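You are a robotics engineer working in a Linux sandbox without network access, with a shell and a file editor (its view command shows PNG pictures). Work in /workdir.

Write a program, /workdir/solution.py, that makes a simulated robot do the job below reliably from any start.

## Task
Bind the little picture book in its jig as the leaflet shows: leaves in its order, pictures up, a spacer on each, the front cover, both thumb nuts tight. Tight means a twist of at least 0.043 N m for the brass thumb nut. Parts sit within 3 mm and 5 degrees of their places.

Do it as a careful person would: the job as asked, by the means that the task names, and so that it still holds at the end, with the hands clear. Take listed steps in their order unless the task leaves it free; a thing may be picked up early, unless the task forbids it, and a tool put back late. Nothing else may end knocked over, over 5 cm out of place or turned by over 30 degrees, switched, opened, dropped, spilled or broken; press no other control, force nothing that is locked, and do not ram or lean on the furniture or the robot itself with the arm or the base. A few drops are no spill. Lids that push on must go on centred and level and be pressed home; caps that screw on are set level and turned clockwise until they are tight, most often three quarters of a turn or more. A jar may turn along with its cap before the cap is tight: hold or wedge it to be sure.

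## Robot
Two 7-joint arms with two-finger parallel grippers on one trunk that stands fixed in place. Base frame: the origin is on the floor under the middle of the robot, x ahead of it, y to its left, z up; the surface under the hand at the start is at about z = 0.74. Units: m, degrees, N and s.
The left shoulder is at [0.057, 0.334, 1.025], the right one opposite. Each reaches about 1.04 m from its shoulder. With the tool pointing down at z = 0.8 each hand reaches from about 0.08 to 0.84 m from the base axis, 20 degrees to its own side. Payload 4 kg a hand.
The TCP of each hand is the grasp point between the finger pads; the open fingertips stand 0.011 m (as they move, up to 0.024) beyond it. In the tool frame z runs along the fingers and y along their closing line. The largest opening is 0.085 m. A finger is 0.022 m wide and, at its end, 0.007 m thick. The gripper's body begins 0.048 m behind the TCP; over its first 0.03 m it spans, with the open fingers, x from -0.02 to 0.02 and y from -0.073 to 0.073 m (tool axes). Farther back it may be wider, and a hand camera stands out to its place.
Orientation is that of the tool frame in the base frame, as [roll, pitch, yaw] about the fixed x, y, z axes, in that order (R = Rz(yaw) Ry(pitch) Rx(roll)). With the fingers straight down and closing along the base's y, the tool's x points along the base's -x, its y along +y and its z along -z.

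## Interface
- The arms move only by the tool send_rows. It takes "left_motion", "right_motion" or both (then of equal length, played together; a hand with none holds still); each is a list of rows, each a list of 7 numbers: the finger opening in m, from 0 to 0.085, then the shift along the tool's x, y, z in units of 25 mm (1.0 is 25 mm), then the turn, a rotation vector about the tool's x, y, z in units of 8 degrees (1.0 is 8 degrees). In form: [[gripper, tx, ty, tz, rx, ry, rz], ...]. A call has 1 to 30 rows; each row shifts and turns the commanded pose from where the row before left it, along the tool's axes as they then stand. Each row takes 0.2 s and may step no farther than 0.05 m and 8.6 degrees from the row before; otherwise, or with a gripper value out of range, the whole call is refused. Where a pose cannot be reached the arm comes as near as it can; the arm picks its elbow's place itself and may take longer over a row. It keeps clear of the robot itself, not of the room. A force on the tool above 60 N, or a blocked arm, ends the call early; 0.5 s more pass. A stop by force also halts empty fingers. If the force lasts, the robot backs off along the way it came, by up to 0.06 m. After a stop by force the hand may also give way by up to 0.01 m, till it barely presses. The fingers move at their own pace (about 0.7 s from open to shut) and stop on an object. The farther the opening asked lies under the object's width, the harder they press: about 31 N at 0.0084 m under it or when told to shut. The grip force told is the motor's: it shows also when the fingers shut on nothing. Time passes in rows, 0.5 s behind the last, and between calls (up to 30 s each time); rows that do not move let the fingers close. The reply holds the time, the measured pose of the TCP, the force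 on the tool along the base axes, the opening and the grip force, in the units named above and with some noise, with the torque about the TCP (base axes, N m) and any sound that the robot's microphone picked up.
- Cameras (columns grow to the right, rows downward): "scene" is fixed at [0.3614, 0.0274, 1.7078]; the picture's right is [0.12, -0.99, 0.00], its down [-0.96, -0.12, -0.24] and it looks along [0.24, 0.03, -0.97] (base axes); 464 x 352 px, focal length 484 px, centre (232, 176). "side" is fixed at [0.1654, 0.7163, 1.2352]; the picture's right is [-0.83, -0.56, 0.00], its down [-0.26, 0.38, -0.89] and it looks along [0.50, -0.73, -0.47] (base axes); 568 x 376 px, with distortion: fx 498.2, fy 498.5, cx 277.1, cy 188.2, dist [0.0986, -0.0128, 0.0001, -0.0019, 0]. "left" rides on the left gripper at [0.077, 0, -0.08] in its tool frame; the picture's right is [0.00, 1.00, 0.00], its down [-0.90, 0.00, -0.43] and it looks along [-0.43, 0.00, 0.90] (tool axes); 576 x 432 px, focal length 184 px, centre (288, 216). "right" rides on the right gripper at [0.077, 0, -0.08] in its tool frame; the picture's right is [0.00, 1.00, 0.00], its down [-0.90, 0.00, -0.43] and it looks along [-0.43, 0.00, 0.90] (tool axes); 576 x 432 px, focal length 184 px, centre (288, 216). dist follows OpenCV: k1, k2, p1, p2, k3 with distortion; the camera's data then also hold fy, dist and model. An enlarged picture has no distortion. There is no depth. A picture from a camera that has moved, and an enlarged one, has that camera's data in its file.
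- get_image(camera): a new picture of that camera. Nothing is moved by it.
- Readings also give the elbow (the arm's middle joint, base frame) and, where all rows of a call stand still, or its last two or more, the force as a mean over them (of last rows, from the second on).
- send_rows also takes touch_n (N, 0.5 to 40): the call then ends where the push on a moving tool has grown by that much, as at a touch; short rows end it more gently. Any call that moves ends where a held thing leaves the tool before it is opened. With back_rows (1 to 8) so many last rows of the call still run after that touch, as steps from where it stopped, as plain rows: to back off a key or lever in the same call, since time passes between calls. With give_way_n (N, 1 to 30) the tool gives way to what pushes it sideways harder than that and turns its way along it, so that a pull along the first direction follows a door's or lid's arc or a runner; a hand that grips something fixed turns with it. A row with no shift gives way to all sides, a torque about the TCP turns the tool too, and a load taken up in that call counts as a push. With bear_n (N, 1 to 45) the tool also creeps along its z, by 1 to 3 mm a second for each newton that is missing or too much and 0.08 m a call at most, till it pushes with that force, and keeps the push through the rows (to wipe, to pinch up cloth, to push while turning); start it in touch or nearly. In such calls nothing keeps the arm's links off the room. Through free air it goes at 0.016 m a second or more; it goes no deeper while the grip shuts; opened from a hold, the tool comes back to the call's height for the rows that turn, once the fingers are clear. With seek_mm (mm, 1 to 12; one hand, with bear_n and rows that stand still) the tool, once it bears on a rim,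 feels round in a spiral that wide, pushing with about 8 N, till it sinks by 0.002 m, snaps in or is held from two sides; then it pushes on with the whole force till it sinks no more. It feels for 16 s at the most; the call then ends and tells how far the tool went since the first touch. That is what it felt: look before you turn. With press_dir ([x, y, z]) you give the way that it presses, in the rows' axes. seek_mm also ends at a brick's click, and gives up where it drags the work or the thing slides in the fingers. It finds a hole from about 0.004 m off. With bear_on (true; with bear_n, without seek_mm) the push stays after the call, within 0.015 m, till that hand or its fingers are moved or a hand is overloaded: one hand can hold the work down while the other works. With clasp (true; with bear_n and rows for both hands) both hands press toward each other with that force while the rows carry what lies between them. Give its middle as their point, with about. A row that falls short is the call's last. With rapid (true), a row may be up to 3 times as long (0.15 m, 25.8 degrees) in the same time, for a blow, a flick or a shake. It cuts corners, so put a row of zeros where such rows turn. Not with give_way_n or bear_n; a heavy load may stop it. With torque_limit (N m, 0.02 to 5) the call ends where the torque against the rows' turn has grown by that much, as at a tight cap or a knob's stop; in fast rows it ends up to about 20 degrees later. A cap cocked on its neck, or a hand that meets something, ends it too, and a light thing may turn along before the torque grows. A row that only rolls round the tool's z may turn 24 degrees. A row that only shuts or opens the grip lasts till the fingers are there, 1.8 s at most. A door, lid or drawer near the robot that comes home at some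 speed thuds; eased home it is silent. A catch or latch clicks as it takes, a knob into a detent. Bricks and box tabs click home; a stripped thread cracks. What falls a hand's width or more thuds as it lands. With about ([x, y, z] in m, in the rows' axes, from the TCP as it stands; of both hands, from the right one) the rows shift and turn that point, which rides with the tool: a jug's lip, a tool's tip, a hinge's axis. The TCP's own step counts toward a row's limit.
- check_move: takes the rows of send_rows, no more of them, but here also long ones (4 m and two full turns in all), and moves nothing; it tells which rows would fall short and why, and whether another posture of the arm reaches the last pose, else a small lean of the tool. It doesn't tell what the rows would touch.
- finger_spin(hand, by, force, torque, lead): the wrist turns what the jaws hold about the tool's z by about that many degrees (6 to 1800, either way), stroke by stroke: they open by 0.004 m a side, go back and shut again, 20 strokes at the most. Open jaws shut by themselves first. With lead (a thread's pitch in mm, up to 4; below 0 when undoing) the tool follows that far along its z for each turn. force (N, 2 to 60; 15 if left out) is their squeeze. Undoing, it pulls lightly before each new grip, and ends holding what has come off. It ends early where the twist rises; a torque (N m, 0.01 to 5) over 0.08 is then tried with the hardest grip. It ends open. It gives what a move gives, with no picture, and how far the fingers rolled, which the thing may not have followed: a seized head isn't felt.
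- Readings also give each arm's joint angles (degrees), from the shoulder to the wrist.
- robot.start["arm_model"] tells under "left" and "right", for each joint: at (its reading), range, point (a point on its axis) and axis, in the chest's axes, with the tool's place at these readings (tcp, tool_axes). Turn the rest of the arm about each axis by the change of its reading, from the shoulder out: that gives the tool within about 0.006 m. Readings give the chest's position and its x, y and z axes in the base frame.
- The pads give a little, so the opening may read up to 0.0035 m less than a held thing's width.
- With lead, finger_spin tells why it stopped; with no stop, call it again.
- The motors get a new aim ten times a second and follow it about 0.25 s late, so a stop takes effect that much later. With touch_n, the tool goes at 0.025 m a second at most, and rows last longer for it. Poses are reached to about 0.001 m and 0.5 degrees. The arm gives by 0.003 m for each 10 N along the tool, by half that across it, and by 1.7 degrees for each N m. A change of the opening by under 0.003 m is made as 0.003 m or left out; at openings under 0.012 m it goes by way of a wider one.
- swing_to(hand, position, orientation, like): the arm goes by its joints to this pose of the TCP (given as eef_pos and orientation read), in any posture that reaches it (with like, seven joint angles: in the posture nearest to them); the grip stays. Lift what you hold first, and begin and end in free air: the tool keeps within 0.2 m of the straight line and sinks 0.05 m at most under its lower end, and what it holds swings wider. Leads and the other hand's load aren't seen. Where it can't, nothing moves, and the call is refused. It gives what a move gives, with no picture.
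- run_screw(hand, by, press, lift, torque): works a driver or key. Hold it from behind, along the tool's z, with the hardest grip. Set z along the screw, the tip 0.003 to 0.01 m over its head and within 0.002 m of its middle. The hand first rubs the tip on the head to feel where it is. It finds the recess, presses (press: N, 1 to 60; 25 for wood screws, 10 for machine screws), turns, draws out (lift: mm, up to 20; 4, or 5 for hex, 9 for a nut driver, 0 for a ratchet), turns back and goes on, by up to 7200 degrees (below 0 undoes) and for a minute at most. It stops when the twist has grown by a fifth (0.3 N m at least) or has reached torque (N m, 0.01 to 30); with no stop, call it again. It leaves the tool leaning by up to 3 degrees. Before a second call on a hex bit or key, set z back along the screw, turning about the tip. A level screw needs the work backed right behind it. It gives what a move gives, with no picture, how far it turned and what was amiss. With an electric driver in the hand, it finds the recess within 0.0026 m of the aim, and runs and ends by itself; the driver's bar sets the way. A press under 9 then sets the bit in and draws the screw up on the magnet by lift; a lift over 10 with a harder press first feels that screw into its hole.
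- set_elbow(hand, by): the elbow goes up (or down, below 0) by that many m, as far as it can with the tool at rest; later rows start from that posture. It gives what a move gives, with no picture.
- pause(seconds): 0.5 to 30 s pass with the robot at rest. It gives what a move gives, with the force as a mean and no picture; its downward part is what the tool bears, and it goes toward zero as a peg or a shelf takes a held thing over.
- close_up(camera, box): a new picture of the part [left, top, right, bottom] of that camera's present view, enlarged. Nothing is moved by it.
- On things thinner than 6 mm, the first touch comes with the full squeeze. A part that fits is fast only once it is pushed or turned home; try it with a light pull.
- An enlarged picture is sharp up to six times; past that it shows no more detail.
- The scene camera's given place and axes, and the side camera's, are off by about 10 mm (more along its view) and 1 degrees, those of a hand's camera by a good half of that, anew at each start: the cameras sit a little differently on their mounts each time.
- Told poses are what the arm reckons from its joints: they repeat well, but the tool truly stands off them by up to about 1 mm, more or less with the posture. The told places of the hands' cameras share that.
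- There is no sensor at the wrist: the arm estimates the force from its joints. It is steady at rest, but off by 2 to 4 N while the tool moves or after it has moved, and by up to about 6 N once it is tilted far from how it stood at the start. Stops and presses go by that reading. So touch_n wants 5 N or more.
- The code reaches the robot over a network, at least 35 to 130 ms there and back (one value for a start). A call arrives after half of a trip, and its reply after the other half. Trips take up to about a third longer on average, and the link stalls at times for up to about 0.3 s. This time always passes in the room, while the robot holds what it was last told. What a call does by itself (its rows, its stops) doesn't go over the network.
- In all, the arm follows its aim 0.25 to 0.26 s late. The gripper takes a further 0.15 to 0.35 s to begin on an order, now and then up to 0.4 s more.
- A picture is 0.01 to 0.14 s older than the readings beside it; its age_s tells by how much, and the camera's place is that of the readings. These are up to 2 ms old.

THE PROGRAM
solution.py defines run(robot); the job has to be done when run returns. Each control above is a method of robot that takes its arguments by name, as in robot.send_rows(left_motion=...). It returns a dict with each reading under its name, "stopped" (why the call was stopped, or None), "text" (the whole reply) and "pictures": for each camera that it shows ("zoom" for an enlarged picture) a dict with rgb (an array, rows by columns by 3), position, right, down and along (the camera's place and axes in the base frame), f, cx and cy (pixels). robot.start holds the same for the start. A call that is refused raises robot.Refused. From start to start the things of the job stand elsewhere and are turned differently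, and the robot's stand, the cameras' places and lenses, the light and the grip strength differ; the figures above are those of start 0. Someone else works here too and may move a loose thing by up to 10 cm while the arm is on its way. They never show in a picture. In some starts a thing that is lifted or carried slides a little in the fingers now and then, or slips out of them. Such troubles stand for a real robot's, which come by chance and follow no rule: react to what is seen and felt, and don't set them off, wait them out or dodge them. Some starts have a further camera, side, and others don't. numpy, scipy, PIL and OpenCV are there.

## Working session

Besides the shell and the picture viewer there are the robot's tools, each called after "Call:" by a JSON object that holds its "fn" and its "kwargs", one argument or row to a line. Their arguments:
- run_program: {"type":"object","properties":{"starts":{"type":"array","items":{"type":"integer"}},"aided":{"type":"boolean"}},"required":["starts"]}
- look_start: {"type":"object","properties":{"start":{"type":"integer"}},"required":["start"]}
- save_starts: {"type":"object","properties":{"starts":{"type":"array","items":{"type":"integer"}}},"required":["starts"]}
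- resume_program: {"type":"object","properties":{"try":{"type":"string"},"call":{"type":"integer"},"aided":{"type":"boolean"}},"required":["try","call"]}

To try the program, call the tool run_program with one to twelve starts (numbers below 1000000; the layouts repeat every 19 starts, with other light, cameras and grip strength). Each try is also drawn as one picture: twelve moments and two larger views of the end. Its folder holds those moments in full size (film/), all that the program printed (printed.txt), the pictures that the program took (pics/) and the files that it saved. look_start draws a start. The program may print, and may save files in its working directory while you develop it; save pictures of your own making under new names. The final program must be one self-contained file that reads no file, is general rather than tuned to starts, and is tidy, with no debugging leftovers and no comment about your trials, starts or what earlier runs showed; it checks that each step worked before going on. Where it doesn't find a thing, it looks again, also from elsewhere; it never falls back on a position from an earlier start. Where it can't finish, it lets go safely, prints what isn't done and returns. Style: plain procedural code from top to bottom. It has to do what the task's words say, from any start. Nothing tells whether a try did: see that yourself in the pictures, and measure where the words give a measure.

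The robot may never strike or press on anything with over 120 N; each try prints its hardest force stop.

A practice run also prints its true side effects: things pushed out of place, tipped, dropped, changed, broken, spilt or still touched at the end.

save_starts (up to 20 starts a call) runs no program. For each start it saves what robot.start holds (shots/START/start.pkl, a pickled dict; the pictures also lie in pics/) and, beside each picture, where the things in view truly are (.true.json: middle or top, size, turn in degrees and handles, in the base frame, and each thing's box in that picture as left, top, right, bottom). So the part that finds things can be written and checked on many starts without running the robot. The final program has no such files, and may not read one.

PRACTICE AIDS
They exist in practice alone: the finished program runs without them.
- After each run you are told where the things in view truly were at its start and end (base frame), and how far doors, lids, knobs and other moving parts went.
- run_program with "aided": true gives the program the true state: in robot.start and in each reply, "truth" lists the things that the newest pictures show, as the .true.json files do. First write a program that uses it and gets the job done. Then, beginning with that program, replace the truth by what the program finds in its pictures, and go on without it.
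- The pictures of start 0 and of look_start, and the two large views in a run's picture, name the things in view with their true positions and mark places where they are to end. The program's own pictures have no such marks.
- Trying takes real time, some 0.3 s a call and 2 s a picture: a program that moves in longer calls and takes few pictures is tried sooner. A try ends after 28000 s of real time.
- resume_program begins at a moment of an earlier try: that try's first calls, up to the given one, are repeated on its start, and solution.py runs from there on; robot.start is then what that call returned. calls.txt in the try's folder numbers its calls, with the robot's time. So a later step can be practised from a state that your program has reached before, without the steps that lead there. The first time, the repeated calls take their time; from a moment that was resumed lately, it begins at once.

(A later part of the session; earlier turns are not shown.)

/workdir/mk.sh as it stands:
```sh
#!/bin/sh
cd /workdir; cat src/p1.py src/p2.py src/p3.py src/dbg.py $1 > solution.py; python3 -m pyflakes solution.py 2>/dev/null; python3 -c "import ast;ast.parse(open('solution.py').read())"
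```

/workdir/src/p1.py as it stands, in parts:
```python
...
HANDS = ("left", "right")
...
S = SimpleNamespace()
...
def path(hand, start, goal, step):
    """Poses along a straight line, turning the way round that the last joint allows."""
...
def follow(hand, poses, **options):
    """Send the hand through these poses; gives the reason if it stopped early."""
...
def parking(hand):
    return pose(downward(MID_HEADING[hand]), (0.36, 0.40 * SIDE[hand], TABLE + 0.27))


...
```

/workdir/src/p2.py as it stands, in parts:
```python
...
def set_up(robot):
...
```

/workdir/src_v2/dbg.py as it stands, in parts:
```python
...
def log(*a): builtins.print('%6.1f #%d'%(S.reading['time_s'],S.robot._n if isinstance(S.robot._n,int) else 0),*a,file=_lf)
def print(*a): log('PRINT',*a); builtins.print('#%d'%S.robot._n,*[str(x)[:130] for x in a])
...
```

```bash
cd /workdir; cat runs/024_start20/log.txt | cut -c1-250; cat runs/024_start20/calls.txt | head; python3 - <<'E'
import pickle,glob
for n in range(19):
    s=pickle.load(open('shots/%d/start.pkl'%n,'rb'))
    print(n,s['left_eef_pos'],s['left_orientation'],s['left_joint angles'],'|',s['right_eef_pos'],s['right_orientation'],s['right_joint angles'])
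print([ (a,b) for a,b in zip(s['arm_model']['left']['range'],s['arm_model']['right']['range'])])
E
```

```text
   1.4 #2   mv l 1 (547.5 335.3 1008.8|180.0 0.0 180.0) err [0. 0. 0.] F [0.2, 0.1, -0.1] w 0.0851 0.0  
   4.0 #3   mv l 17 (442.3 370.8 1009.9|-179.8 0.2 -107.5) err [ 82.3 -29.2  -0.1] F [3.5, -0.3, -0.3] w 0.0851 0.1  
   4.8 #4   mv l 8 (439.8 373.4 1009.1|-179.8 0.1 -107.0) err [ 79.8 -26.6  -0.9] F [3.0, -0.7, 0.5] w 0.0851 0.1  
   5.6 #5   mv l 8 (437.8 374.9 1009.2|-179.8 0.1 -106.2) err [ 77.8 -25.1  -0.8] F [2.9, -0.5, 0.5] w 0.0851 0.1  
   5.6 #5 PRINT Not finished: the leaves and spacers, the front cover, the thumb nuts (the left hand falls short of its aim).
   5.6 #5 STATE e5
   9.6 #6   mv r 17 (360.9 -400.3 1010.1|-179.9 -0.2 49.7) err [ 0.9 -0.3  0.1] F [-1.2, 0.1, -1.0] w 0.0851 0.0  
  10.4 #7   mv l 8 (435.4 375.4 1008.4|-179.8 0.1 -105.7) err [ 75.4 -24.6  -1.6] F [2.7, -1.5, 0.8] w 0.0851 0.0  
  11.3 #8   mv l 7 (434.6 376.1 1008.6|-179.8 0.0 -105.2) err [ 74.6 -23.9  -1.4] F [3.6, -2.0, 0.7] w 0.0851 0.1  
  12.1 #9   mv l 7 (433.3 376.7 1007.7|-179.4 0.2 -104.8) err [ 73.3 -23.3  -2.3] F [2.6, -2.0, 0.8] w 0.0851 0.0  
  12.1 #9 PRINT A hand is not parked: the left hand falls short of its aim
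1 1.4 s send_rows
2 4.0 s send_rows
3 4.8 s send_rows
4 5.6 s send_rows
5 9.6 s send_rows
6 10.4 s send_rows
7 11.3 s send_rows
8 12.1 s send_rows
0 [0.5324, 0.332, 1.0008] [-180.0, 0.1, -179.9] [-39.2, 46.6, -79.3, 82.2, 45.6, 87.6, 142.0] | [0.5118, -0.1838, 1.0367] [180.0, 0.1, -180.0] [-9.4, 30.0, -45.9, 77.4, 21.4, 81.3, 144.2]
1 [0.5247, 0.3428, 1.0179] [-180.0, -0.1, -179.9] [-41.3, 46.1, -82.1, 81.4, 45.5, 90.4, 143.0] | [0.3732, -0.0449, 1.0845] [-179.9, -0.1, -179.9] [36.2, 15.8, -8.3, 81.0, 2.3, 83.5, 135.7]
2 [0.5089, 0.1897, 1.0509] [-180.0, 0.1, 180.0] [-5.5, 26.7, -37.0, 76.4, 15.9, 81.9, 149.2] | [0.4891, -0.2384, 1.0108] [-180.0, 0.1, 179.9] [-25.6, 31.1, -60.3, 87.9, 27.5, 77.0, 142.4]
3 [0.4361, 0.1455, 1.0481] [-179.9, 0.0, -179.9] [3.3, 18.4, -31.2, 86.9, 9.6, 77.3, 144.6] | [0.4633, -0.2852, 1.0275] [-180.0, 0.1, -180.0] [-42.0, 38.5, -84.6, 91.5, 38.5, 85.4, 135.2]
4 [0.4489, 0.1007, 1.0615] [180.0, -0.1, -179.8] [14.3, 21.6, -24.2, 78.8, 8.8, 81.5, 141.6] | [0.4555, -0.2965, 1.0767] [180.0, 0.0, -180.0] [-44.6, 32.4, -83.2, 85.9, 32.2, 89.8, 142.5]
5 [0.5016, 0.2107, 1.0567] [-180.0, 0.2, 180.0] [-13.6, 26.9, -46.4, 78.1, 19.4, 82.9, 148.1] | [0.4188, -0.1896, 1.0786] [-180.0, 0.0, 180.0] [-14.3, 15.1, -46.4, 87.9, 11.0, 81.7, 147.3]
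6 [0.4938, 0.2271, 0.9968] [-180.0, 0.0, 180.0] [-16.0, 27.5, -44.7, 88.4, 19.9, 72.3, 148.5] | [0.5284, -0.1274, 1.0127] [179.9, 0.0, 180.0] [1.6, 34.2, -39.3, 73.0, 21.1, 79.9, 140.5]
7 [0.4275, 0.1693, 1.072] [-179.9, -0.1, -179.9] [-1.3, 15.4, -32.7, 86.4, 8.2, 80.7, 148.2] | [0.4961, -0.222, 1.0121] [180.0, -0.1, -180.0] [-19.3, 29.8, -52.8, 85.6, 24.0, 76.5, 144.4]
8 [0.5156, 0.1708, 1.03] [180.0, 0.0, 180.0] [-8.6, 32.2, -48.3, 76.5, 23.7, 81.5, 141.3] | [0.511, -0.1851, 1.0008] [179.9, 0.1, -179.9] [-10.6, 31.8, -47.0, 82.4, 23.4, 75.7, 142.3]
9 [0.4115, 0.2054, 1.0892] [-180.0, 0.0, -179.9] [-34.4, 27.0, -82.8, 87.7, 26.8, 88.8, 131.7] | [0.4959, -0.2222, 1.0116] [-180.0, 0.1, -179.9] [-19.6, 29.8, -53.2, 85.9, 24.2, 76.4, 144.4]
10 [0.5253, 0.1389, 1.0178] [-180.0, 0.0, -179.9] [-1.8, 34.2, -43.5, 73.8, 23.1, 80.7, 139.7] | [0.5009, -0.2103, 0.9968] [180.0, 0.1, -179.9] [-16.0, 30.6, -49.8, 86.3, 23.9, 74.1, 143.7]
11 [0.4101, 0.2074, 1.0854] [180.0, 0.0, -180.0] [-35.2, 27.2, -83.5, 88.7, 27.0, 88.2, 131.6] | [0.5097, -0.1882, 0.9958] [-180.0, 0.0, -180.0] [-13.1, 33.3, -51.4, 83.4, 26.3, 75.9, 140.0]
12 [0.4481, 0.105, 1.053] [180.0, 0.0, -179.9] [8.6, 22.6, -32.2, 80.6, 12.0, 80.2, 139.1] | [0.4957, -0.223, 1.0061] [-180.0, 0.0, 180.0] [-20.7, 31.0, -55.5, 86.5, 25.9, 76.2, 142.8]
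13 [0.4729, 0.2672, 1.0437] [-179.8, -0.1, -179.9] [138.2, -46.4, 82.5, 90.2, 46.0, 95.2, 126.3] | [0.5337, -0.1031, 1.0065] [180.0, 0.0, 180.0] [7.1, 35.4, -34.4, 70.4, 19.4, 79.7, 140.1]
14 [0.4131, 0.2017, 1.0772] [-180.0, -0.1, 179.9] [0.9, 10.4, -22.9, 90.1, 4.0, 80.4, 155.9] | [0.514, -0.1778, 1.0426] [-180.0, 0.1, -179.9] [-8.7, 30.6, -46.8, 75.7, 22.0, 82.7, 143.4]
15 [0.5104, 0.1848, 0.9938] [179.9, 0.1, 179.9] [-8.7, 31.1, -43.4, 83.4, 21.8, 74.1, 143.5] | [0.4797, -0.2558, 1.0016] [-179.9, 0.0, -180.0] [-32.7, 35.0, -70.5, 91.2, 33.6, 78.0, 138.1]
16 [0.4249, 0.1755, 1.0849] [-180.0, 0.0, 180.0] [-16.0, 18.6, -53.8, 84.9, 15.0, 84.0, 142.0] | [0.4331, -0.1547, 1.0532] [180.0, 0.0, 180.0] [-2.8, 18.5, -38.4, 87.2, 11.6, 78.3, 143.5]
17 [0.4275, 0.168, 1.0811] [-179.9, 0.0, 179.9] [-6.4, 16.4, -40.5, 84.8, 10.6, 82.7, 145.8] | [0.4386, -0.1386, 1.0717] [180.0, -0.1, 180.0] [0.0, 19.7, -38.2, 82.2, 12.1, 82.3, 141.8]
18 [0.4636, 0.283, 1.0946] [179.9, 0.0, -179.9] [135.3, -42.3, 79.8, 84.4, 42.6, 101.1, 130.9] | [0.4482, -0.1028, 1.093] [180.0, 0.0, -180.0] [13.4, 20.9, -25.6, 74.2, 8.9, 86.8, 141.9]
[([-175.0, 175.0], [-175.0, 175.0]), ([-126.0, 126.0], [-126.0, 126.0]), ([-175.0, 175.0], [-175.0, 175.0]), ([2.0, 145.0], [2.0, 145.0]), ([-175.0, 175.0], [-175.0, 175.0]), ([-117.0, 117.0], [-117.0, 117.0]), ([-175.0, 175.0], [-175.0, 175.0])]
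```

```bash
cd /workdir && awk '/STEP 20/,/#760/' runs/024_start34/log.txt | cut -c1-220 | grep -v "^.*wide" | head -170
```

```text
 777.9 #563 STEP 20.0 [-20.0]
 777.9 #563 PLAN nut ('right', 30, 18, [45, 0, 90, -45, 135, -90])
 781.2 #564   mv r 9 (588.9 -132.4 829.5|-179.9 -17.9 45.1) err [-0.17  0.67  1.62] F [-0.8, -0.5, -0.6] w 0.0273 0.1  
 782.8 #565   mv r 1 (588.8 -134.0 806.6|-180.0 -17.9 45.1) err [-0.27 -0.93  2.46] F [-1.5, 1.5, 0.0] w 0.0273 0.1  
 782.8 #566 fit175 start_nut nut q 0.93 n 67 (591.6 -129.6 740.0|0.0 0.0 0.0) d (-0.1 0.8 0.0|0.0 -0.0 0.0)
 783.7 #567   mv r 1 (588.1 -132.9 792.3|-179.9 -17.9 45.1) err [-0.82 -0.6   1.15] F [-1.7, -0.4, -0.1] w 0.0273 0.0  
 784.9 #568   mv r 3 (588.3 -132.6 784.1|-179.9 -17.9 45.1) err [-0.62 -0.3   0.95] F [-1.7, -0.1, 1.5] w 0.0273 0.1  
 786.5 #569   mv r 5 (588.8 -132.2 769.7|-179.9 -17.9 45.1) err [-0.68 -0.16  1.41] F [-1.1, 0.3, 0.9] w 0.0273 0.1 {'touch_n': 6} 
 787.4 #570   mv r 1 (588.6 -132.6 771.7|-180.0 -17.9 45.1) err [-0.2 -0.4  1. ] F [-1.1, -1.3, -0.2] w 0.0273 0.0  
 788.9 #571   mv r 2 (588.7 -132.5 771.7|-179.9 -17.9 45.1) err [-0.08 -0.26  0.9 ] F [-1.2, -1.2, -0.3] w 0.0137 19.1  
 790.1 #572   mv r 3 (588.4 -132.9 791.6|-180.0 -17.9 45.1) err [-0.37 -0.63  0.71] F [-1.3, 0.7, -2.5] w 0.0137 18.7  
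 790.1 #573 fit176 in_hand nut q 0.92 n 24 (591.0 -129.9 760.2|-0.1 0.1 -0.0) d (0.4 -0.0 0.0|0.0 -0.0 -0.0)
 791.4 #574   mv r 2 (588.7 -132.5 834.5|-179.9 -17.9 45.0) err [-0.03 -0.17  0.81] F [-1.3, -0.1, -1.3] w 0.0137 18.9  
 793.6 #575   mv r 7 (737.1 -28.5 836.3|179.8 -17.8 77.9) err [ 0.75 -0.51  0.33] F [-2.0, -0.5, -2.1] w 0.0137 18.6  
 793.6 #576 fit177 in_hand nut q 0.81 n 21 (738.0 -24.7 805.3|-0.2 0.0 32.8) d (-0.1 0.1 0.0|0.0 -0.0 -0.0) jig: (-12.6 22.0 44.3|-0.2 0.0 -57.2)
 793.6 #577 fit178 measure_jig jig q 0.99 n 134 (760.3 -12.9 760.9|0.0 -0.0 89.7) d (-0.8 -0.3 -0.1|0.0 -0.0 -0.3)
 793.6 #578 fit179 start_nut posts q 1.00 n 37 (760.2 -12.7 760.9|-0.0 0.0 89.7) d (0.2 0.1 -0.0|-0.0 0.0 -0.0) jig: (0.2 0.1 -0.0|-0.0 0.0 -0.0)
 794.8 #579   mv r 1 (739.1 -17.8 831.8|180.0 -17.7 77.9) err [-0.16 -0.88 -0.07] F [-1.8, 0.2, 0.1] w 0.0137 19.1  
 796.0 #580   mv r 3 (739.3 -17.1 824.0|180.0 -17.8 77.9) err [ 0.04 -0.18  0.13] F [-1.6, 1.5, 0.4] w 0.0137 18.9  
 798.4 #581   mv r 9 (739.3 -16.5 821.1|179.8 -18.0 78.0) err [0.08 0.25 5.35] F [-2.5, 2.0, 5.6] w 0.0137 18.9 {'touch_n': 6} 
 799.2 #582   mv r 1 (739.3 -16.6 821.2|179.9 -18.0 78.0) err [ 0.  -0.1  0.1] F [-1.6, 1.6, 0.0] w 0.0132 18.5  
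 800.0 #583   mv r 1 (739.0 -16.8 833.1|180.0 -17.9 78.0) err [-0.3  -0.29 -0.62] F [-1.1, 0.6, -1.7] w 0.0132 18.4  
 800.8 #584   mv r 1 (735.9 -24.8 837.6|-180.0 -18.5 78.1) err [-0.92  3.96  1.73] F [-0.3, 6.0, -1.2] w 0.0132 18.8  
 801.5 #585   mv r 1 (736.2 -26.7 838.2|-179.8 -18.0 78.1) err [-0.62  2.06  2.33] F [-1.5, 8.2, 0.7] w 0.0132 18.7  
 802.4 #586   mv r 1 (736.9 -28.2 836.1|-179.8 -17.9 78.1) err [0.08 0.56 0.23] F [-2.4, 7.5, 2.1] w 0.0132 18.5  
 802.4 #587 fit180 in_hand nut q 0.48 n 12 (737.1 -22.8 804.2|0.1 0.2 33.1) d (0.3 0.6 0.0|0.0 0.0 -0.0) jig: (-10.0 23.2 43.3|0.1 0.2 -56.6)
 802.4 #587 PRINT Setback: the thumb nut cannot be made out in the fingers
 802.4 #587 STATE e587
 805.4 #588   mv r 7 (589.4 -137.7 830.7|179.7 -17.4 44.9) err [ 0.92 -5.06 -2.98] F [0.2, 0.6, -1.9] w 0.0132 18.7  
 807.0 #589   mv r 1 (588.6 -133.3 834.3|-179.9 -17.7 45.3) err [ 0.12 -0.66  0.62] F [0.1, 0.7, -2.2] w 0.0132 18.9  
 808.0 #590   mv r 2 (591.1 -134.0 796.7|179.4 -18.4 45.4) err [ 2.62 -1.36 10.01] F [-1.3, -2.2, 12.5] w 0.0137 21.0  
 808.8 #591   mv r 1 (590.7 -134.6 789.8|179.8 -18.4 44.7) err [ 2.22 -1.96  3.11] F [-1.2, -5.4, 22.6] w 0.0132 18.9  
 809.5 #592   mv r 1 (590.6 -133.8 789.9|179.9 -18.2 45.1) err [ 2.12 -1.16  3.21] F [-0.7, -6.2, 26.3] w 0.0132 18.8  
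 809.5 #592 PRINT Setback: the right hand falls short of its aim
 811.6 #593   mv r 2 (590.0 -133.5 789.8|180.0 -18.2 45.1) err [-0.6  0.3 -0.1] F [-0.6, 0.7, 0.8] w 0.0195 0.0  
 813.2 #594   mv r 5 (584.2 -130.2 817.5|-179.0 -17.0 45.3) err [ -6.34   3.57 -15.41] F [-0.5, 0.4, -0.6] w 0.0195 0.1  
 814.5 #595   mv r 1 (584.3 -129.7 827.8|-178.8 -16.9 45.3) err [ 0.1   0.5  -0.27] F [-0.2, 0.1, -0.6] w 0.0853 0.0  
 816.8 #596   mv r 6 (704.7 -81.4 876.1|-179.8 0.2 21.4) err [ 0.55  0.39 -0.94] F [-2.3, -0.9, -1.2] w 0.0853 0.0  
 817.6 #597   mv r 1 (704.7 -81.6 876.1|-179.8 0.2 21.4) err [ 0.49  0.15 -0.84] F [-2.0, -1.0, -0.7] w 0.0853 0.1  
 817.6 #598 fit181 measure_jig jig q 1.00 n 219 (758.7 -20.1 761.1|-0.0 0.0 91.5) d (-7.1 1.6 0.2|-0.0 0.0 1.9)
 817.6 #598 PLAN nut ('right', 30, 18, [30])
 820.0 #599   mv r 8 (736.6 -19.5 837.6|179.7 -17.8 -17.9) err [ 1.51 -0.07  0.11] F [-2.9, -1.0, -0.3] w 0.026 0.0  
 820.9 #600   mv r 1 (736.3 -19.2 837.2|179.7 -17.8 -17.8) err [ 1.06  0.24 -0.3 ] F [-2.4, -0.4, 0.4] w 0.026 0.1  
 824.8 #602   mv r 16 (737.4 -24.6 836.5|179.8 -17.9 78.2) err [-0.44 -0.57 -0.97] F [-0.1, 0.6, -1.4] w 0.026 0.2  
 824.8 #603 fit182 nut_on_post nut q 0.00 n 9 (738.7 -20.6 786.4|0.0 0.0 0.0) d (0.0 0.0 0.0|0.0 0.0 0.0) jig: (-0.0 20.0 25.3|0.0 0.0 -91.5)
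 824.8 #603 NUT gap None
 826.4 #604   mv r 4 (737.7 -24.1 934.8|-179.7 -18.1 77.9) err [-0.1  -0.02 -1.1 ] F [-0.6, -0.5, -0.6] w 0.0853 0.0  
 829.2 #605   mv r 10 (537.6 -152.8 933.2|179.9 0.0 20.7) err [-0.18 -0.7  -0.44] F [-0.9, 0.4, 0.1] w 0.0853 0.0  
 830.2 #606   mv r 2 (538.0 -151.6 899.3|179.9 0.1 20.9) err [ 0.22  0.5  -0.7 ] F [-2.1, -0.5, 1.1] w 0.0853 0.0  
 831.0 #607   mv r 1 (537.9 -151.8 899.8|179.9 0.0 20.8) err [ 0.1   0.25 -0.13] F [-2.0, -0.5, 1.3] w 0.0853 0.1  
 831.0 #609 fit183 spot nut q 0.53 n 38 (584.8 -127.2 737.0|0.0 0.0 0.0) d (-0.2 -1.2 0.0|0.0 0.0 0.0)
 831.0 #609 fit184 spot nut q 0.81 n 58 (588.8 -125.6 768.8|-0.0 0.0 0.0) d (3.8 0.4 31.8|-0.0 0.0 0.0)
 831.0 #610 fit185 spot nut q 0.43 n 31 (620.8 -93.8 737.0|-0.0 -0.0 0.0) d (1.3 -0.8 0.0|-0.0 -0.0 0.0)
 831.0 #610 fit186 spot nut q 0.85 n 61 (617.9 -99.2 782.0|0.0 -0.0 0.0) d (-1.6 -6.2 45.0|0.0 -0.0 0.0)
 832.4 #611   mv r 1 (533.1 -147.7 884.9|179.9 0.0 21.3) err [ 0.17 -0.08  0.12] F [-1.7, -1.5, 1.2] w 0.0853 0.2  
 833.2 #612   mv r 1 (533.1 -147.7 884.9|179.9 0.0 21.3) err [ 0.15 -0.07  0.11] F [-1.7, -1.6, 1.0] w 0.0853 0.1  
 833.2 #613 fit187 examine nut q 0.78 n 56 (588.9 -125.6 769.9|-0.0 0.0 -0.0) d (0.2 0.0 1.1|0.0 0.0 -0.0)
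 834.6 #614   mv r 3 (510.8 -91.6 884.8|179.8 0.0 21.3) err [-0.14  0.19  0.02] F [-1.6, -1.9, 0.1] w 0.0853 0.0  
 835.4 #615   mv r 1 (510.8 -91.5 885.0|179.9 0.0 21.3) err [-0.13  0.28  0.22] F [-1.8, -1.4, -0.3] w 0.0853 0.0  
 835.4 #616 fit188 examine nut q 0.62 n 89 (589.1 -125.5 770.3|0.0 0.0 0.0) d (0.2 0.1 0.4|0.0 -0.0 0.0)
 837.1 #617   mv r 5 (554.7 -203.7 884.7|-179.9 0.0 21.4) err [-0.22 -0.26 -0.08] F [-1.3, 0.3, -0.1] w 0.0853 0.1  
 837.9 #618   mv r 1 (555.1 -203.5 884.7|179.9 0.0 21.3) err [ 0.2  -0.03 -0.07] F [-1.8, -0.4, -0.9] w 0.0853 0.1  
 837.9 #619 fit189 examine nut q 0.55 n 118 (589.1 -125.5 770.7|0.0 -0.0 0.0) d (-0.1 -0.0 0.4|0.0 -0.0 0.0)
 837.9 #619 PRINT Setback: the thumb nut cannot be made out from close by
 837.9 #619 STATE e619
 840.2 #620   mv r 7 (703.9 -87.7 875.9|-179.9 0.3 21.3) err [ 0.04  0.72 -1.3 ] F [-1.5, -0.9, -0.4] w 0.0853 0.1  
 841.0 #621   mv r 1 (703.9 -88.0 876.6|180.0 0.2 20.9) err [ 0.04  0.35 -0.47] F [-1.6, -0.5, -1.1] w 0.0853 0.1  
 841.0 #622 fit190 measure_jig jig q 1.00 n 238 (758.6 -20.1 761.3|-0.0 0.0 91.5) d (-0.1 0.0 0.2|-0.0 0.0 0.0)
 841.0 #622 PLAN nut ('right', 30, 18, [30])
 843.6 #623   mv r 8 (734.9 -18.5 838.1|-179.8 -18.1 -17.9) err [-0.15  1.02  0.38] F [-2.3, -1.5, -0.6] w 0.026 0.1  
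 844.4 #624   mv r 1 (734.8 -18.7 838.0|-179.8 -18.1 -17.8) err [-0.23  0.71  0.24] F [-2.3, -1.5, -0.6] w 0.026 0.1  
 848.3 #626   mv r 16 (737.9 -24.0 838.4|-179.8 -18.0 77.9) err [0.22 0.42 0.62] F [-0.9, 0.7, -0.2] w 0.026 0.0  
 848.3 #627 fit191 nut_on_post nut q 0.00 n 8 (738.6 -20.7 786.6|0.0 0.0 0.0) d (0.0 0.0 0.0|0.0 0.0 0.0) jig: (0.0 20.0 25.3|0.0 0.0 -91.5)
 848.3 #627 NUT gap None
 849.8 #628   mv r 4 (737.4 -23.8 935.6|-179.8 -18.1 77.9) err [-0.3   0.58 -0.29] F [-1.0, 0.0, -1.3] w 0.0853 0.0  
 852.6 #629   mv r 10 (537.7 -152.4 933.2|180.0 0.0 20.9) err [-0.08 -0.3  -0.44] F [-0.7, 0.5, -0.8] w 0.0853 0.0  
 853.5 #630   mv r 2 (537.6 -152.0 899.6|180.0 -0.1 20.8) err [-0.18  0.1  -0.4 ] F [-1.5, -0.8, 0.0] w 0.0853 0.1  
 854.3 #631   mv r 1 (537.5 -152.0 899.9|180.0 -0.1 20.8) err [-0.26  0.09 -0.06] F [-1.5, -0.9, -0.3] w 0.0853 0.0  
 854.3 #633 fit192 spot nut q 0.53 n 38 (584.8 -127.2 737.0|0.0 0.0 -0.0) d (-0.2 -1.2 0.0|0.0 0.0 -0.0)
 854.3 #633 fit193 spot nut q 0.79 n 57 (588.7 -125.8 769.0|-0.0 0.0 -0.0) d (3.7 0.2 32.0|-0.0 0.0 -0.0)
 854.3 #634 fit194 spot nut q 0.43 n 31 (620.8 -93.8 737.1|-0.0 -0.0 0.0) d (1.3 -0.8 0.1|-0.0 -0.0 0.0)
 854.3 #634 fit195 spot nut q 0.83 n 60 (617.8 -99.3 782.2|0.0 -0.0 0.0) d (-1.7 -6.3 45.2|0.0 -0.0 0.0)
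 855.7 #635   mv r 1 (532.7 -147.1 884.9|180.0 -0.1 21.4) err [-0.15  0.66 -0.05] F [-2.1, -1.1, 0.1] w 0.0853 0.0  
 856.5 #636   mv r 1 (533.0 -147.3 884.8|-179.9 -0.1 21.3) err [ 0.16  0.39 -0.15] F [-2.1, -1.1, 0.1] w 0.0853 0.0  
 856.5 #637 fit196 examine nut q 0.79 n 57 (589.1 -125.6 770.1|-0.0 0.0 -0.0) d (0.4 0.1 1.2|-0.0 0.0 -0.0)
 857.8 #638   mv r 3 (511.3 -92.2 885.1|179.9 -0.1 21.3) err [ 0.43 -0.27  0.15] F [-0.4, 0.1, -1.2] w 0.0853 0.1  
 858.6 #639   mv r 1 (511.0 -91.9 885.1|180.0 -0.1 21.3) err [0.09 0.06 0.13] F [-1.1, 0.2, -1.5] w 0.0853 0.1  
 858.6 #640 fit197 examine nut q 0.64 n 92 (589.0 -125.7 769.5|-0.0 -0.0 -0.0) d (-0.0 -0.0 -0.6|-0.0 -0.0 -0.0)
 860.4 #641   mv r 5 (555.0 -203.5 884.9|-179.8 -0.1 21.3) err [ 0.17  0.09 -0.05] F [-2.1, -0.8, -0.8] w 0.0853 0.2  
 861.2 #642   mv r 1 (554.9 -203.5 884.7|180.0 -0.1 21.4) err [ 0.05  0.08 -0.25] F [-2.1, -1.0, -0.7] w 0.0853 0.1  
 861.2 #643 fit198 examine nut q 0.55 n 118 (589.1 -125.6 770.9|-0.0 -0.0 -0.0) d (0.0 0.1 1.3|-0.0 -0.0 0.0)
 861.2 #643 PRINT Setback: the thumb nut cannot be made out from close by
 861.2 #643 STATE e643
 863.4 #644   mv r 7 (703.5 -87.7 876.1|-179.8 0.4 20.9) err [-0.32  0.8  -1.34] F [-3.0, -1.4, 0.3] w 0.0853 0.2  
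 864.2 #645   mv r 1 (704.2 -88.5 877.0|-179.8 0.1 20.9) err [ 0.41 -0.08 -0.3 ] F [-2.7, -0.4, -1.0] w 0.0853 0.1  
 864.2 #646 fit199 measure_jig jig q 1.00 n 238 (758.9 -20.1 761.1|-0.0 -0.0 91.5) d (0.0 -0.3 -0.2|-0.0 -0.0 -0.0)
 864.2 #646 PLAN nut ('right', 30, 18, [30])
 866.7 #647   mv r 8 (735.9 -19.9 836.6|-179.7 -17.8 -18.1) err [ 0.57 -0.44 -0.94] F [-1.4, -0.9, -0.9] w 0.026 0.2  
 867.5 #648   mv r 1 (735.8 -19.1 837.4|-179.7 -18.0 -17.9) err [ 0.41  0.41 -0.04] F [-1.7, -0.6, -0.6] w 0.026 0.1  
 871.5 #650   mv r 16 (738.1 -23.7 837.0|-179.7 -18.0 78.1) err [-0.02  0.52 -0.44] F [-1.6, 0.7, 0.7] w 0.026 0.1  
 871.5 #651 fit200 nut_on_post nut q 0.00 n 8 (738.9 -20.6 786.4|0.0 0.0 0.0) d (0.0 0.0 0.0|0.0 0.0 0.0) jig: (0.0 20.0 25.3|0.0 0.0 -91.5)
 871.5 #651 NUT gap None
 873.1 #652   mv r 4 (738.0 -24.0 935.0|-179.8 -18.0 78.1) err [-0.12  0.16 -0.9 ] F [-2.0, -0.8, 0.2] w 0.0853 0.0  
 876.6 #653   mv r 10 (538.4 -151.8 933.5|-179.9 0.1 20.9) err [ 0.62  0.3  -0.14] F [-1.1, -0.2, -0.6] w 0.0853 0.1  
 878.3 #654   mv r 2 (538.1 -152.6 900.0|-179.9 0.1 20.9) err [ 0.32 -0.5   0.  ] F [-2.1, 0.5, 0.3] w 0.0853 0.1  
 879.1 #655   mv r 1 (538.0 -152.5 900.1|-179.9 0.1 20.9) err [ 0.19 -0.35  0.1 ] F [-2.0, 0.4, 0.3] w 0.0853 0.0  
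 879.1 #657 fit201 spot nut q 0.44 n 32 (583.9 -124.4 737.1|0.0 -0.0 -0.0) d (-1.1 0.1 0.1|0.0 -0.0 -0.0)
 879.1 #657 fit202 spot nut q 0.81 n 58 (588.8 -125.7 769.2|-0.0 0.0 -0.0) d (3.8 -1.2 32.2|-0.0 0.0 -0.0)
 879.1 #658 fit203 spot nut q 0.43 n 31 (620.7 -93.6 737.1|-0.0 -0.0 0.0) d (1.2 -0.6 0.1|-0.0 -0.0 0.0)
 879.1 #658 fit204 spot nut q 0.82 n 59 (617.8 -99.2 782.3|0.0 -0.0 0.0) d (-1.7 -6.2 45.3|0.0 -0.0 0.0)
 880.4 #659   mv r 1 (533.4 -147.9 885.4|-179.9 0.1 21.4) err [ 0.42 -0.26  0.21] F [-2.2, -0.6, 0.3] w 0.0853 0.0  
 881.2 #660   mv r 1 (533.3 -147.9 885.4|-179.9 0.1 21.4) err [ 0.28 -0.23  0.19] F [-2.3, -0.6, 0.3] w 0.0853 0.1  
 881.2 #661 fit205 examine nut q 0.65 n 47 (589.3 -125.5 771.7|-0.0 0.0 -0.0) d (0.5 0.1 2.5|-0.0 0.0 -0.0)
 882.6 #662   mv r 3 (510.9 -92.1 884.9|180.0 0.2 21.4) err [-0.09 -0.28 -0.29] F [-1.7, -0.6, -0.5] w 0.0853 0.1  
 883.4 #663   mv r 1 (511.0 -92.1 885.3|-179.9 0.1 21.4) err [ 0.02 -0.25  0.14] F [-1.2, -0.8, -0.5] w 0.0853 0.0  
 883.4 #664 fit206 examine nut q 0.58 n 83 (589.0 -125.6 769.8|-0.0 0.0 -0.0) d (-0.3 -0.1 -1.9|-0.0 -0.0 -0.0)
 885.2 #665   mv r 5 (555.1 -203.5 885.5|-179.8 0.1 21.5) err [ 0.13 -0.03  0.31] F [-3.5, -0.6, -1.5] w 0.0853 0.0  
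 886.2 #666   mv r 1 (555.3 -203.6 885.6|-179.9 0.1 21.4) err [ 0.32 -0.13  0.38] F [-2.2, -0.2, -1.0] w 0.0853 0.1  
 886.2 #667 fit207 examine nut q 0.49 n 106 (589.1 -125.5 770.8|-0.0 -0.0 -0.0) d (0.1 0.1 1.0|-0.0 -0.0 -0.0)
 886.2 #667 PRINT Setback: the thumb nut cannot be made out from close by
 886.2 #667 STATE e667
 888.4 #668   mv r 7 (703.9 -87.8 877.3|-179.9 0.2 20.9) err [-0.2   0.64  0.05] F [-2.7, -0.9, -0.8] w 0.0853 0.1  
 889.2 #669   mv r 1 (704.5 -88.1 878.7|179.9 0.0 21.0) err [0.42 0.28 1.44] F [-2.5, -0.4, -1.6] w 0.0853 0.1  
 889.2 #670 fit208 measure_jig jig q 1.00 n 238 (758.6 -20.1 761.2|-0.0 0.0 91.6) d (-0.0 0.3 0.1|-0.0 0.0 0.0)
 889.2 #670 PLAN nut ('right', 30, 18, [30])
 891.6 #671   mv r 8 (735.3 -19.4 838.2|-179.9 -18.1 -17.8) err [0.29 0.09 0.58] F [-2.2, -0.9, 0.0] w 0.026 0.1  
 892.4 #672   mv r 1 (735.3 -19.3 838.4|-179.9 -18.1 -17.7) err [0.26 0.18 0.73] F [-2.0, -0.9, -0.4] w 0.026 0.1  
 896.4 #674   mv r 16 (737.3 -24.1 838.0|179.8 -18.1 77.9) err [-0.47  0.19  0.25] F [-1.4, -0.6, -1.0] w 0.026 0.1  
 896.4 #675 fit209 nut_on_post nut q 0.00 n 8 (738.6 -20.7 786.5|0.0 0.0 0.0) d (0.0 0.0 0.0|0.0 0.0 0.0) jig: (0.0 20.0 25.3|0.0 0.0 -91.6)
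 896.4 #675 NUT gap None
 897.9 #676   mv r 4 (737.5 -24.3 935.7|-179.8 -18.2 77.7) err [-0.23 -0.03 -0.18] F [-0.2, -1.0, -1.0] w 0.0853 0.0  
 901.3 #677   mv r 10 (538.1 -151.9 933.0|180.0 -0.3 21.0) err [ 0.32  0.2  -0.64] F [-2.4, -0.7, 0.3] w 0.0853 0.0  
 902.3 #678   mv r 2 (538.4 -152.0 899.6|180.0 -0.1 21.0) err [ 0.62  0.1  -0.4 ] F [-2.1, -0.5, 0.3] w 0.0853 0.1  
 903.1 #679   mv r 1 (538.0 -151.9 899.6|180.0 -0.2 21.0) err [ 0.16  0.19 -0.36] F [-1.9, -0.4, 0.2] w 0.0853 0.1  
 903.1 #681 fit210 spot nut q 0.53 n 38 (584.9 -127.1 737.1|0.0 0.0 0.0) d (-0.1 -2.6 0.1|0.0 0.0 0.0)
 903.1 #681 fit211 spot nut q 0.81 n 58 (588.6 -125.7 768.0|-0.0 0.0 0.0) d (3.6 -1.2 31.0|-0.0 0.0 0.0)
 903.1 #682 fit212 spot nut q 0.43 n 31 (620.9 -93.9 737.0|-0.0 -0.0 0.0) d (1.4 -0.9 0.0|-0.0 -0.0 0.0)
 903.1 #682 fit213 spot nut q 0.83 n 60 (618.0 -99.2 782.2|0.0 -0.0 0.0) d (-1.5 -6.2 45.2|0.0 -0.0 0.0)
 904.6 #683   mv r 1 (532.5 -147.6 883.9|180.0 -0.1 21.6) err [-0.31  0.06 -0.08] F [-1.7, -1.4, 0.3] w 0.0853 0.1  
 905.4 #684   mv r 1 (532.7 -147.8 884.3|180.0 -0.1 21.5) err [-0.08 -0.15  0.33] F [-1.8, -1.4, 0.3] w 0.0853 0.1  
 905.4 #685 fit214 examine nut q 0.81 n 58 (589.0 -125.9 770.4|-0.0 0.0 0.0) d (0.4 -0.2 2.4|-0.0 -0.0 0.0)
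 906.7 #686   mv r 3 (510.8 -91.3 883.5|179.9 -0.1 21.5) err [-0.02  0.53 -0.48] F [-2.7, -1.9, -0.8] w 0.0853 0.1  
 907.5 #687   mv r 1 (510.8 -91.6 883.4|180.0 -0.1 21.5) err [-0.02  0.18 -0.53] F [-2.8, -2.0, -0.8] w 0.0853 0.0  
 907.5 #688 fit215 examine nut q 0.62 n 90 (589.1 -125.9 769.6|-0.0 -0.0 0.0) d (0.1 0.0 -0.9|-0.0 -0.0 0.0)
 909.3 #689   mv r 5 (554.6 -203.1 884.2|-179.9 -0.1 21.6) err [-0.2   0.38  0.22] F [-1.1, -0.5, -0.6] w 0.0853 0.0  
 910.1 #690   mv r 1 (554.7 -203.2 884.2|180.0 -0.1 21.5) err [-0.08  0.25  0.2 ] F [-1.3, -0.5, -0.8] w 0.0853 0.1  
 910.1 #691 fit216 examine nut q 0.56 n 120 (589.1 -125.8 771.3|-0.0 -0.0 0.0) d (0.1 0.1 1.7|-0.0 -0.0 0.0)
 910.1 #691 PLAN nut ('right', 30, 18, [45, 0, 90, -45, 135, -90])
 914.6 #692   mv r 17 (591.4 -128.1 834.5|-179.9 -18.0 134.9) err [-0.38  0.32 -0.89] F [-2.1, -0.8, -0.1] w 0.026 0.1  
 914.6 #693 fit217 start_nut nut q 0.65 n 47 (588.9 -125.8 771.3|0.0 -0.0 -0.0) d (-0.2 -0.0 -0.0|0.0 -0.0 -0.0)
 915.6 #694   mv r 1 (591.6 -128.1 821.8|-179.9 -18.0 134.9) err [ 0.01  0.34 -0.59] F [-2.7, -1.0, 0.3] w 0.026 0.1  
 916.8 #695   mv r 3 (591.4 -128.0 814.6|180.0 -18.0 134.9) err [-0.19  0.44  0.21] F [-2.7, -0.8, 0.0] w 0.026 0.2  
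 918.4 #696   mv r 5 (592.5 -128.6 800.1|180.0 -18.0 134.9) err [ 0.74  0.24 -0.1 ] F [-2.1, -0.4, 0.8] w 0.026 0.1 {'touch_n': 6} 
 920.2 #697   mv r 2 (592.5 -128.5 800.5|179.9 -18.0 135.0) err [0.66 0.31 0.31] F [-2.6, -0.5, 0.8] w 0.0151 16.2  
 921.8 #698   mv r 3 (591.6 -128.4 820.3|180.0 -18.1 135.0) err [-0.3   0.38  0.08] F [-1.0, -2.1, -4.0] w 0.0137 22.4  
 921.8 #699 fit218 in_hand nut q 0.71 n 18 (587.6 -124.8 790.8|-0.1 0.1 0.0) d (-0.5 0.6 0.0|0.0 0.0 -0.0)
 922.8 #700   mv r 1 (591.9 -129.0 831.2|179.9 -18.0 134.9) err [ 0.03 -0.26 -0.05] F [-0.5, -1.0, -1.9] w 0.0137 22.3  
 925.7 #701   mv r 8 (734.2 -38.3 834.1|179.7 -18.3 78.1) err [-0.72 -0.81  0.38] F [-2.0, 0.0, -2.3] w 0.0137 24.0  
 925.7 #702 fit219 in_hand nut q 0.71 n 18 (735.6 -32.8 804.8|0.2 0.0 -56.9) d (-0.3 0.2 0.0|0.0 0.0 -0.0) jig: (-12.0 23.3 43.6|0.2 0.0 -148.5)
 925.7 #703 fit220 measure_jig jig q 0.89 n 124 (758.4 -20.0 760.9|0.0 -0.0 91.6) d (0.1 0.1 -0.3|0.0 -0.0 0.0)
 925.7 #704 fit221 start_nut posts q 0.00 n 14 (758.4 -20.0 760.9|0.0 0.0 91.6) d (0.0 0.0 0.0|0.0 0.0 0.0) jig: (0.0 0.0 0.0|0.0 0.0 0.0)
 927.0 #705   mv r 1 (737.2 -26.7 829.7|179.7 -18.2 78.1) err [-0.03 -0.63  0.3 ] F [-2.3, 0.0, -1.2] w 0.0132 22.2  
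 928.2 #706   mv r 3 (736.9 -26.5 824.2|179.7 -18.3 78.1) err [-0.33 -0.43  2.8 ] F [-1.8, 1.1, 3.1] w 0.0132 22.4  
 930.9 #707   mv r 11 (738.8 -27.0 823.3|179.6 -18.2 77.9) err [ 1.26 -1.32 12.42] F [-1.0, -0.2, -0.3] w 0.0132 22.8 {'touch_n': 6} stopped in row 11 (right hand): the force on the tool changed by as much as was asked; 
 932.0 #708   mv r 1 (736.5 -26.3 830.3|180.0 -17.9 77.8) err [-2.3   0.7  -0.96] F [-1.7, -1.2, -1.3] w 0.0132 23.1  
 932.9 #709   mv r 1 (732.8 -37.3 832.6|-179.7 -17.9 78.1) err [-1.94  0.51 -0.8 ] F [-1.7, -0.4, -2.9] w 0.0132 22.3  
 932.9 #710 fit222 in_hand nut q 0.60 n 15 (733.8 -31.5 804.0|-0.5 0.1 -56.7) d (-0.1 0.4 0.0|0.0 0.0 0.0) jig: (-10.7 25.0 43.1|-0.5 0.1 -148.3)
 932.9 #711 fit223 measure_jig jig q 0.87 n 124 (758.2 -19.8 761.1|-0.0 -0.0 91.6) d (0.2 0.3 0.3|-0.0 -0.0 0.0)
 932.9 #712 fit224 start_nut posts q 0.32 n 12 (758.4 -19.9 761.1|0.0 -0.0 91.6) d (-0.1 -0.2 0.0|0.0 -0.0 0.0) jig: (-0.1 -0.2 0.0|0.0 -0.0 0.0)
 934.2 #713   mv r 1 (735.7 -26.0 830.0|-179.8 -17.8 78.1) err [-0.97  0.15  0.33] F [-1.6, -0.2, 0.9] w 0.0132 22.7  
```

Call:
{"fn": "save_starts", "kwargs": {
  "starts": [20,39,58,77,32,37,51,56,25,26,27,28,30,31,33,35,36,22,38,19]
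}}

```text
shots/20: start.pkl, pics/000_scene.true.json, pics/000_right.true.json, pics/000_left.true.json, pics/000_side.true.json
shots/39: start.pkl, pics/000_scene.true.json, pics/000_right.true.json, pics/000_left.true.json, pics/000_side.true.json
shots/58: start.pkl, pics/000_scene.true.json, pics/000_right.true.json, pics/000_left.true.json, pics/000_side.true.json
shots/77: start.pkl, pics/000_scene.true.json, pics/000_right.true.json, pics/000_left.true.json, pics/000_side.true.json
shots/32: start.pkl, pics/000_scene.true.json, pics/000_right.true.json, pics/000_left.true.json, pics/000_side.true.json
shots/37: start.pkl, pics/000_scene.true.json, pics/000_right.true.json, pics/000_left.true.json, pics/000_side.true.json
shots/51: start.pkl, pics/000_scene.true.json, pics/000_right.true.json, pics/000_left.true.json, pics/000_side.true.json
shots/56: start.pkl, pics/000_scene.true.json, pics/000_right.true.json, pics/000_left.true.json, pics/000_side.true.json
shots/25: start.pkl, pics/000_scene.true.json, pics/000_right.true.json, pics/000_left.true.json, pics/000_side.true.json
shots/26: start.pkl, pics/000_scene.true.json, pics/000_right.true.json, pics/000_left.true.json, pics/000_side.true.json
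shots/27: start.pkl, pics/000_scene.true.json, pics/000_right.true.json, pics/000_left.true.json, pics/000_side.true.json
shots/28: start.pkl, pics/000_scene.true.json, pics/000_right.true.json, pics/000_left.true.json, pics/000_side.true.json
shots/30: start.pkl, pics/000_scene.true.json, pics/000_right.true.json, pics/000_left.true.json, pics/000_side.true.json
shots/31: start.pkl, pics/000_scene.true.json, pics/000_right.true.json, pics/000_left.true.json, pics/000_side.true.json
shots/33: start.pkl, pics/000_scene.true.json, pics/000_right.true.json, pics/000_left.true.json, pics/000_side.true.json
shots/35: start.pkl, pics/000_scene.true.json, pics/000_right.true.json, pics/000_left.true.json, pics/000_side.true.json
shots/36: start.pkl, pics/000_scene.true.json, pics/000_right.true.json, pics/000_left.true.json, pics/000_side.true.json
shots/22: start.pkl, pics/000_scene.true.json, pics/000_right.true.json, pics/000_left.true.json, pics/000_side.true.json
shots/38: start.pkl, pics/000_scene.true.json, pics/000_right.true.json, pics/000_left.true.json, pics/000_side.true.json
shots/19: start.pkl, pics/000_scene.true.json, pics/000_right.true.json, pics/000_left.true.json, pics/000_side.true.json
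```

```bash
cd /workdir && python3 - <<'E'
import pickle,glob
for n in [20, 39, 58, 77, 32, 37, 51, 56, 25, 26, 27, 28, 30, 31, 33, 35, 36, 22, 38, 19]:
    s=pickle.load(open('shots/%d/start.pkl'%n,'rb'))
    print(n,n%19,s['left_eef_pos'],s['left_joint angles'],s['left_elbow'],'|',s['right_eef_pos'],s['right_joint angles'])
E
cat > src/e11.py <<'E'

def run(robot):
    set_up(robot)
    for hand in HANDS:
        log(hand,S.reading[hand+'_joint angles'])
        goal=parking(hand)
        ps=path(hand,S.aim[hand],goal,.027)
        follow(hand,ps); log(S.reading['text'])
E
./mk.sh src/e11.py
```

```text
20 1 [0.5475, 0.3353, 1.0088] [24.9, 29.5, 42.2, 80.6, -19.8, 77.5, -162.2] [0.254, 0.248, 1.3891] | [0.4475, -0.1059, 1.1009] [9.4, 21.4, -31.7, 73.2, 11.1, 88.3, 140.3]
39 1 [0.4601, 0.2894, 1.0739] [133.6, -44.4, 78.7, 88.5, 44.0, 98.9, 129.2] [0.2682, 0.5321, 1.33] | [0.4461, -0.1129, 1.0855] [11.6, 20.1, -26.3, 76.8, 8.8, 85.1, 142.8]
58 1 [0.4721, 0.2671, 1.0859] [138.6, -42.7, 82.3, 84.0, 43.0, 99.7, 130.0] [0.2781, 0.5071, 1.338] | [0.5329, -0.1059, 1.0026] [6.6, 35.3, -34.5, 71.4, 19.5, 78.9, 140.2]
77 1 [0.4223, 0.3422, 1.0905] [119.3, -40.7, 73.5, 92.4, 39.2, 98.7, 136.4] [0.2008, 0.56, 1.3482] | [0.4419, -0.1273, 1.0849] [7.5, 19.1, -29.4, 78.8, 9.3, 84.5, 143.5]
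32 13 [0.4777, 0.2578, 1.0471] [-20.5, 21.7, -43.6, 85.8, 15.0, 78.6, 156.0] [0.1989, 0.3899, 1.417] | [0.4495, -0.0977, 1.0325] [10.3, 23.7, -30.7, 82.6, 12.1, 77.0, 138.4]
37 18 [0.4502, 0.3045, 1.0874] [-19.6, 13.0, -29.8, 85.8, 6.5, 82.8, 169.6] [0.1441, 0.367, 1.4351] | [0.4493, -0.0983, 1.0291] [10.2, 23.8, -30.7, 83.1, 12.2, 76.4, 138.3]
51 13 [0.4698, 0.2733, 1.0878] [-30.4, 22.5, -57.2, 81.3, 18.9, 86.3, 154.0] [0.19, 0.4161, 1.4161] | [0.5062, -0.1969, 0.9955] [-14.0, 32.1, -50.2, 84.6, 25.0, 74.9, 141.7]
56 18 [0.4788, 0.2568, 1.0086] [-10.1, 20.4, -27.6, 91.2, 9.8, 70.9, 160.7] [0.2009, 0.361, 1.4201] | [0.5159, -0.1687, 1.0262] [-7.2, 31.7, -45.9, 76.9, 22.5, 80.6, 142.2]
25 6 [0.4257, 0.1736, 1.0775] [-7.4, 16.0, -40.6, 86.0, 10.4, 81.9, 146.4] [0.1699, 0.3509, 1.43] | [0.5259, -0.1361, 1.0087] [2.6, 32.5, -34.8, 74.9, 18.3, 78.0, 143.0]
26 7 [0.5209, 0.1559, 0.9905] [-2.0, 32.6, -38.2, 79.7, 20.2, 74.6, 142.8] [0.2832, 0.344, 1.381] | [0.4932, -0.2272, 1.0262] [-24.8, 33.0, -64.3, 84.4, 29.9, 81.3, 139.2]
27 8 [0.5138, 0.1771, 0.9973] [-7.2, 31.5, -42.5, 81.8, 21.4, 75.0, 143.3] [0.273, 0.3641, 1.3862] | [0.4329, -0.1536, 1.0872] [-3.8, 17.9, -40.6, 81.9, 11.6, 84.3, 143.6]
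28 9 [0.5073, 0.1942, 1.0154] [-13.3, 31.3, -50.2, 81.6, 24.1, 78.2, 142.4] [0.2669, 0.3869, 1.3871] | [0.441, -0.129, 1.0546] [1.7, 21.0, -37.7, 83.7, 13.0, 79.6, 140.3]
30 11 [0.4129, 0.2023, 1.0844] [-28.8, 19.1, -66.5, 88.3, 17.6, 84.0, 141.6] [0.1707, 0.4019, 1.4241] | [0.5069, -0.1955, 1.0148] [-13.9, 31.4, -50.9, 81.9, 24.4, 78.1, 142.2]
31 12 [0.4292, 0.1651, 1.0685] [-12.3, 19.6, -50.9, 86.1, 15.3, 81.5, 140.8] [0.192, 0.367, 1.423] | [0.449, -0.3062, 1.0532] [-47.7, 36.4, -88.3, 90.7, 36.4, 88.4, 138.7]
33 14 [0.4314, 0.1591, 1.0907] [-3.4, 17.0, -38.6, 82.0, 10.5, 84.6, 145.1] [0.1779, 0.3441, 1.4282] | [0.4184, -0.1912, 1.0791] [-14.7, 15.0, -46.5, 88.0, 10.9, 81.7, 147.6]
35 16 [0.4984, 0.2169, 0.9967] [-25.4, 39.8, -71.5, 86.7, 37.9, 80.8, 131.8] [0.295, 0.452, 1.352] | [0.4247, -0.1763, 1.0627] [-11.7, 17.3, -46.2, 88.6, 12.6, 79.5, 144.5]
36 17 [0.4353, 0.1483, 1.0513] [-4.2, 20.1, -42.3, 86.5, 13.6, 78.7, 140.9] [0.2, 0.3473, 1.421] | [0.4851, -0.2447, 1.0707] [-28.9, 30.4, -67.8, 80.3, 28.2, 87.5, 142.8]
22 3 [0.5166, 0.1687, 1.006] [-5.2, 31.5, -41.3, 79.6, 20.8, 76.6, 143.3] [0.274, 0.3571, 1.3861] | [0.4633, -0.2843, 1.0497] [-41.7, 35.7, -83.1, 88.3, 35.5, 87.3, 138.2]
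38 0 [0.4919, 0.2995, 1.0738] [-37.0, 31.6, -70.7, 79.8, 29.7, 88.9, 148.7] [0.2258, 0.4669, 1.3858] | [0.5137, -0.1786, 1.017] [-9.6, 31.9, -47.6, 79.3, 23.4, 78.9, 141.9]
19 0 [0.4993, 0.215, 0.9998] [-16.4, 29.9, -49.2, 86.4, 23.1, 74.2, 144.7] [0.255, 0.3951, 1.392] | [0.5189, -0.1601, 1.0345] [-2.7, 30.5, -39.5, 74.7, 19.1, 81.2, 144.4]
```

Call:
{"fn": "run_program", "kwargs": {
  "starts": [20],
  "aided": true
}}

```text
start 20: the program ran to its end; ended at 7 s after 2 calls; force stops 0; side effects: none; picture: runs/026_start20/film.png
truly, at the start (base frame, m): blue picture leaf middle [0.585, 0.235, 0.756], turned 8.0 degrees; card spacer middle [0.448, 0.195, 0.755], turned -83.0 degrees; pink picture leaf middle [0.596, -0.129, 0.756], turned 7.0 degrees; card spacer middle [0.454, 0.151, 0.755], turned -83.0 degrees; green picture leaf middle [0.564, 0.394, 0.756], turned 8.0 degrees; card spacer middle [0.459, 0.108, 0.755], turned -83.0 degrees; yellow picture leaf middle [0.575, 0.314, 0.756], turned 8.0 degrees; card spacer middle [0.464, 0.064, 0.755], turned -83.0 degrees; front cover middle [0.586, -0.05, 0.756], turned 7.0 degrees; brass thumb nut middle [0.443, 0.013, 0.746], turned -157.0 degrees; brass thumb nut middle [0.442, -0.117, 0.746], turned 93.0 degrees; long leaf rest middle [0.575, 0.314, 0.747], turned -82.0 degrees; spacer rest middle [0.456, 0.13, 0.747], turned -83.0 degrees; back cover middle [0.61, 0.09, 0.775], turned -90.0 degrees; binding jig middle [0.61, 0.09, 0.751], turned -90.0 degrees; blue tape gun middle [0.429, 0.589, 0.769], turned 10.0 degrees
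truly, at the end (base frame, m): blue picture leaf middle [0.585, 0.235, 0.756], turned 8.0 degrees; card spacer middle [0.448, 0.195, 0.755], turned -83.0 degrees; pink picture leaf middle [0.596, -0.129, 0.756], turned 7.0 degrees; card spacer middle [0.454, 0.151, 0.755], turned -83.0 degrees; green picture leaf middle [0.564, 0.394, 0.756], turned 8.0 degrees; card spacer middle [0.459, 0.108, 0.755], turned -83.0 degrees; yellow picture leaf middle [0.575, 0.314, 0.756], turned 8.0 degrees; card spacer middle [0.464, 0.064, 0.755], turned -83.0 degrees; front cover middle [0.586, -0.05, 0.756], turned 7.0 degrees; brass thumb nut middle [0.443, 0.013, 0.746], turned -157.0 degrees; brass thumb nut middle [0.442, -0.117, 0.746], turned 93.0 degrees; red pen refill middle [0.468, -0.369, 0.806], turned -90.0 degrees; blue pen barrel middle [0.468, -0.323, 0.794], turned -90.0 degrees; black pen refill middle [0.51, -0.369, 0.806], turned -90.0 degrees; red pen barrel middle [0.51, -0.323, 0.794], turned -90.0 degrees; green pen refill middle [0.552, -0.369, 0.806], turned -90.0 degrees
```

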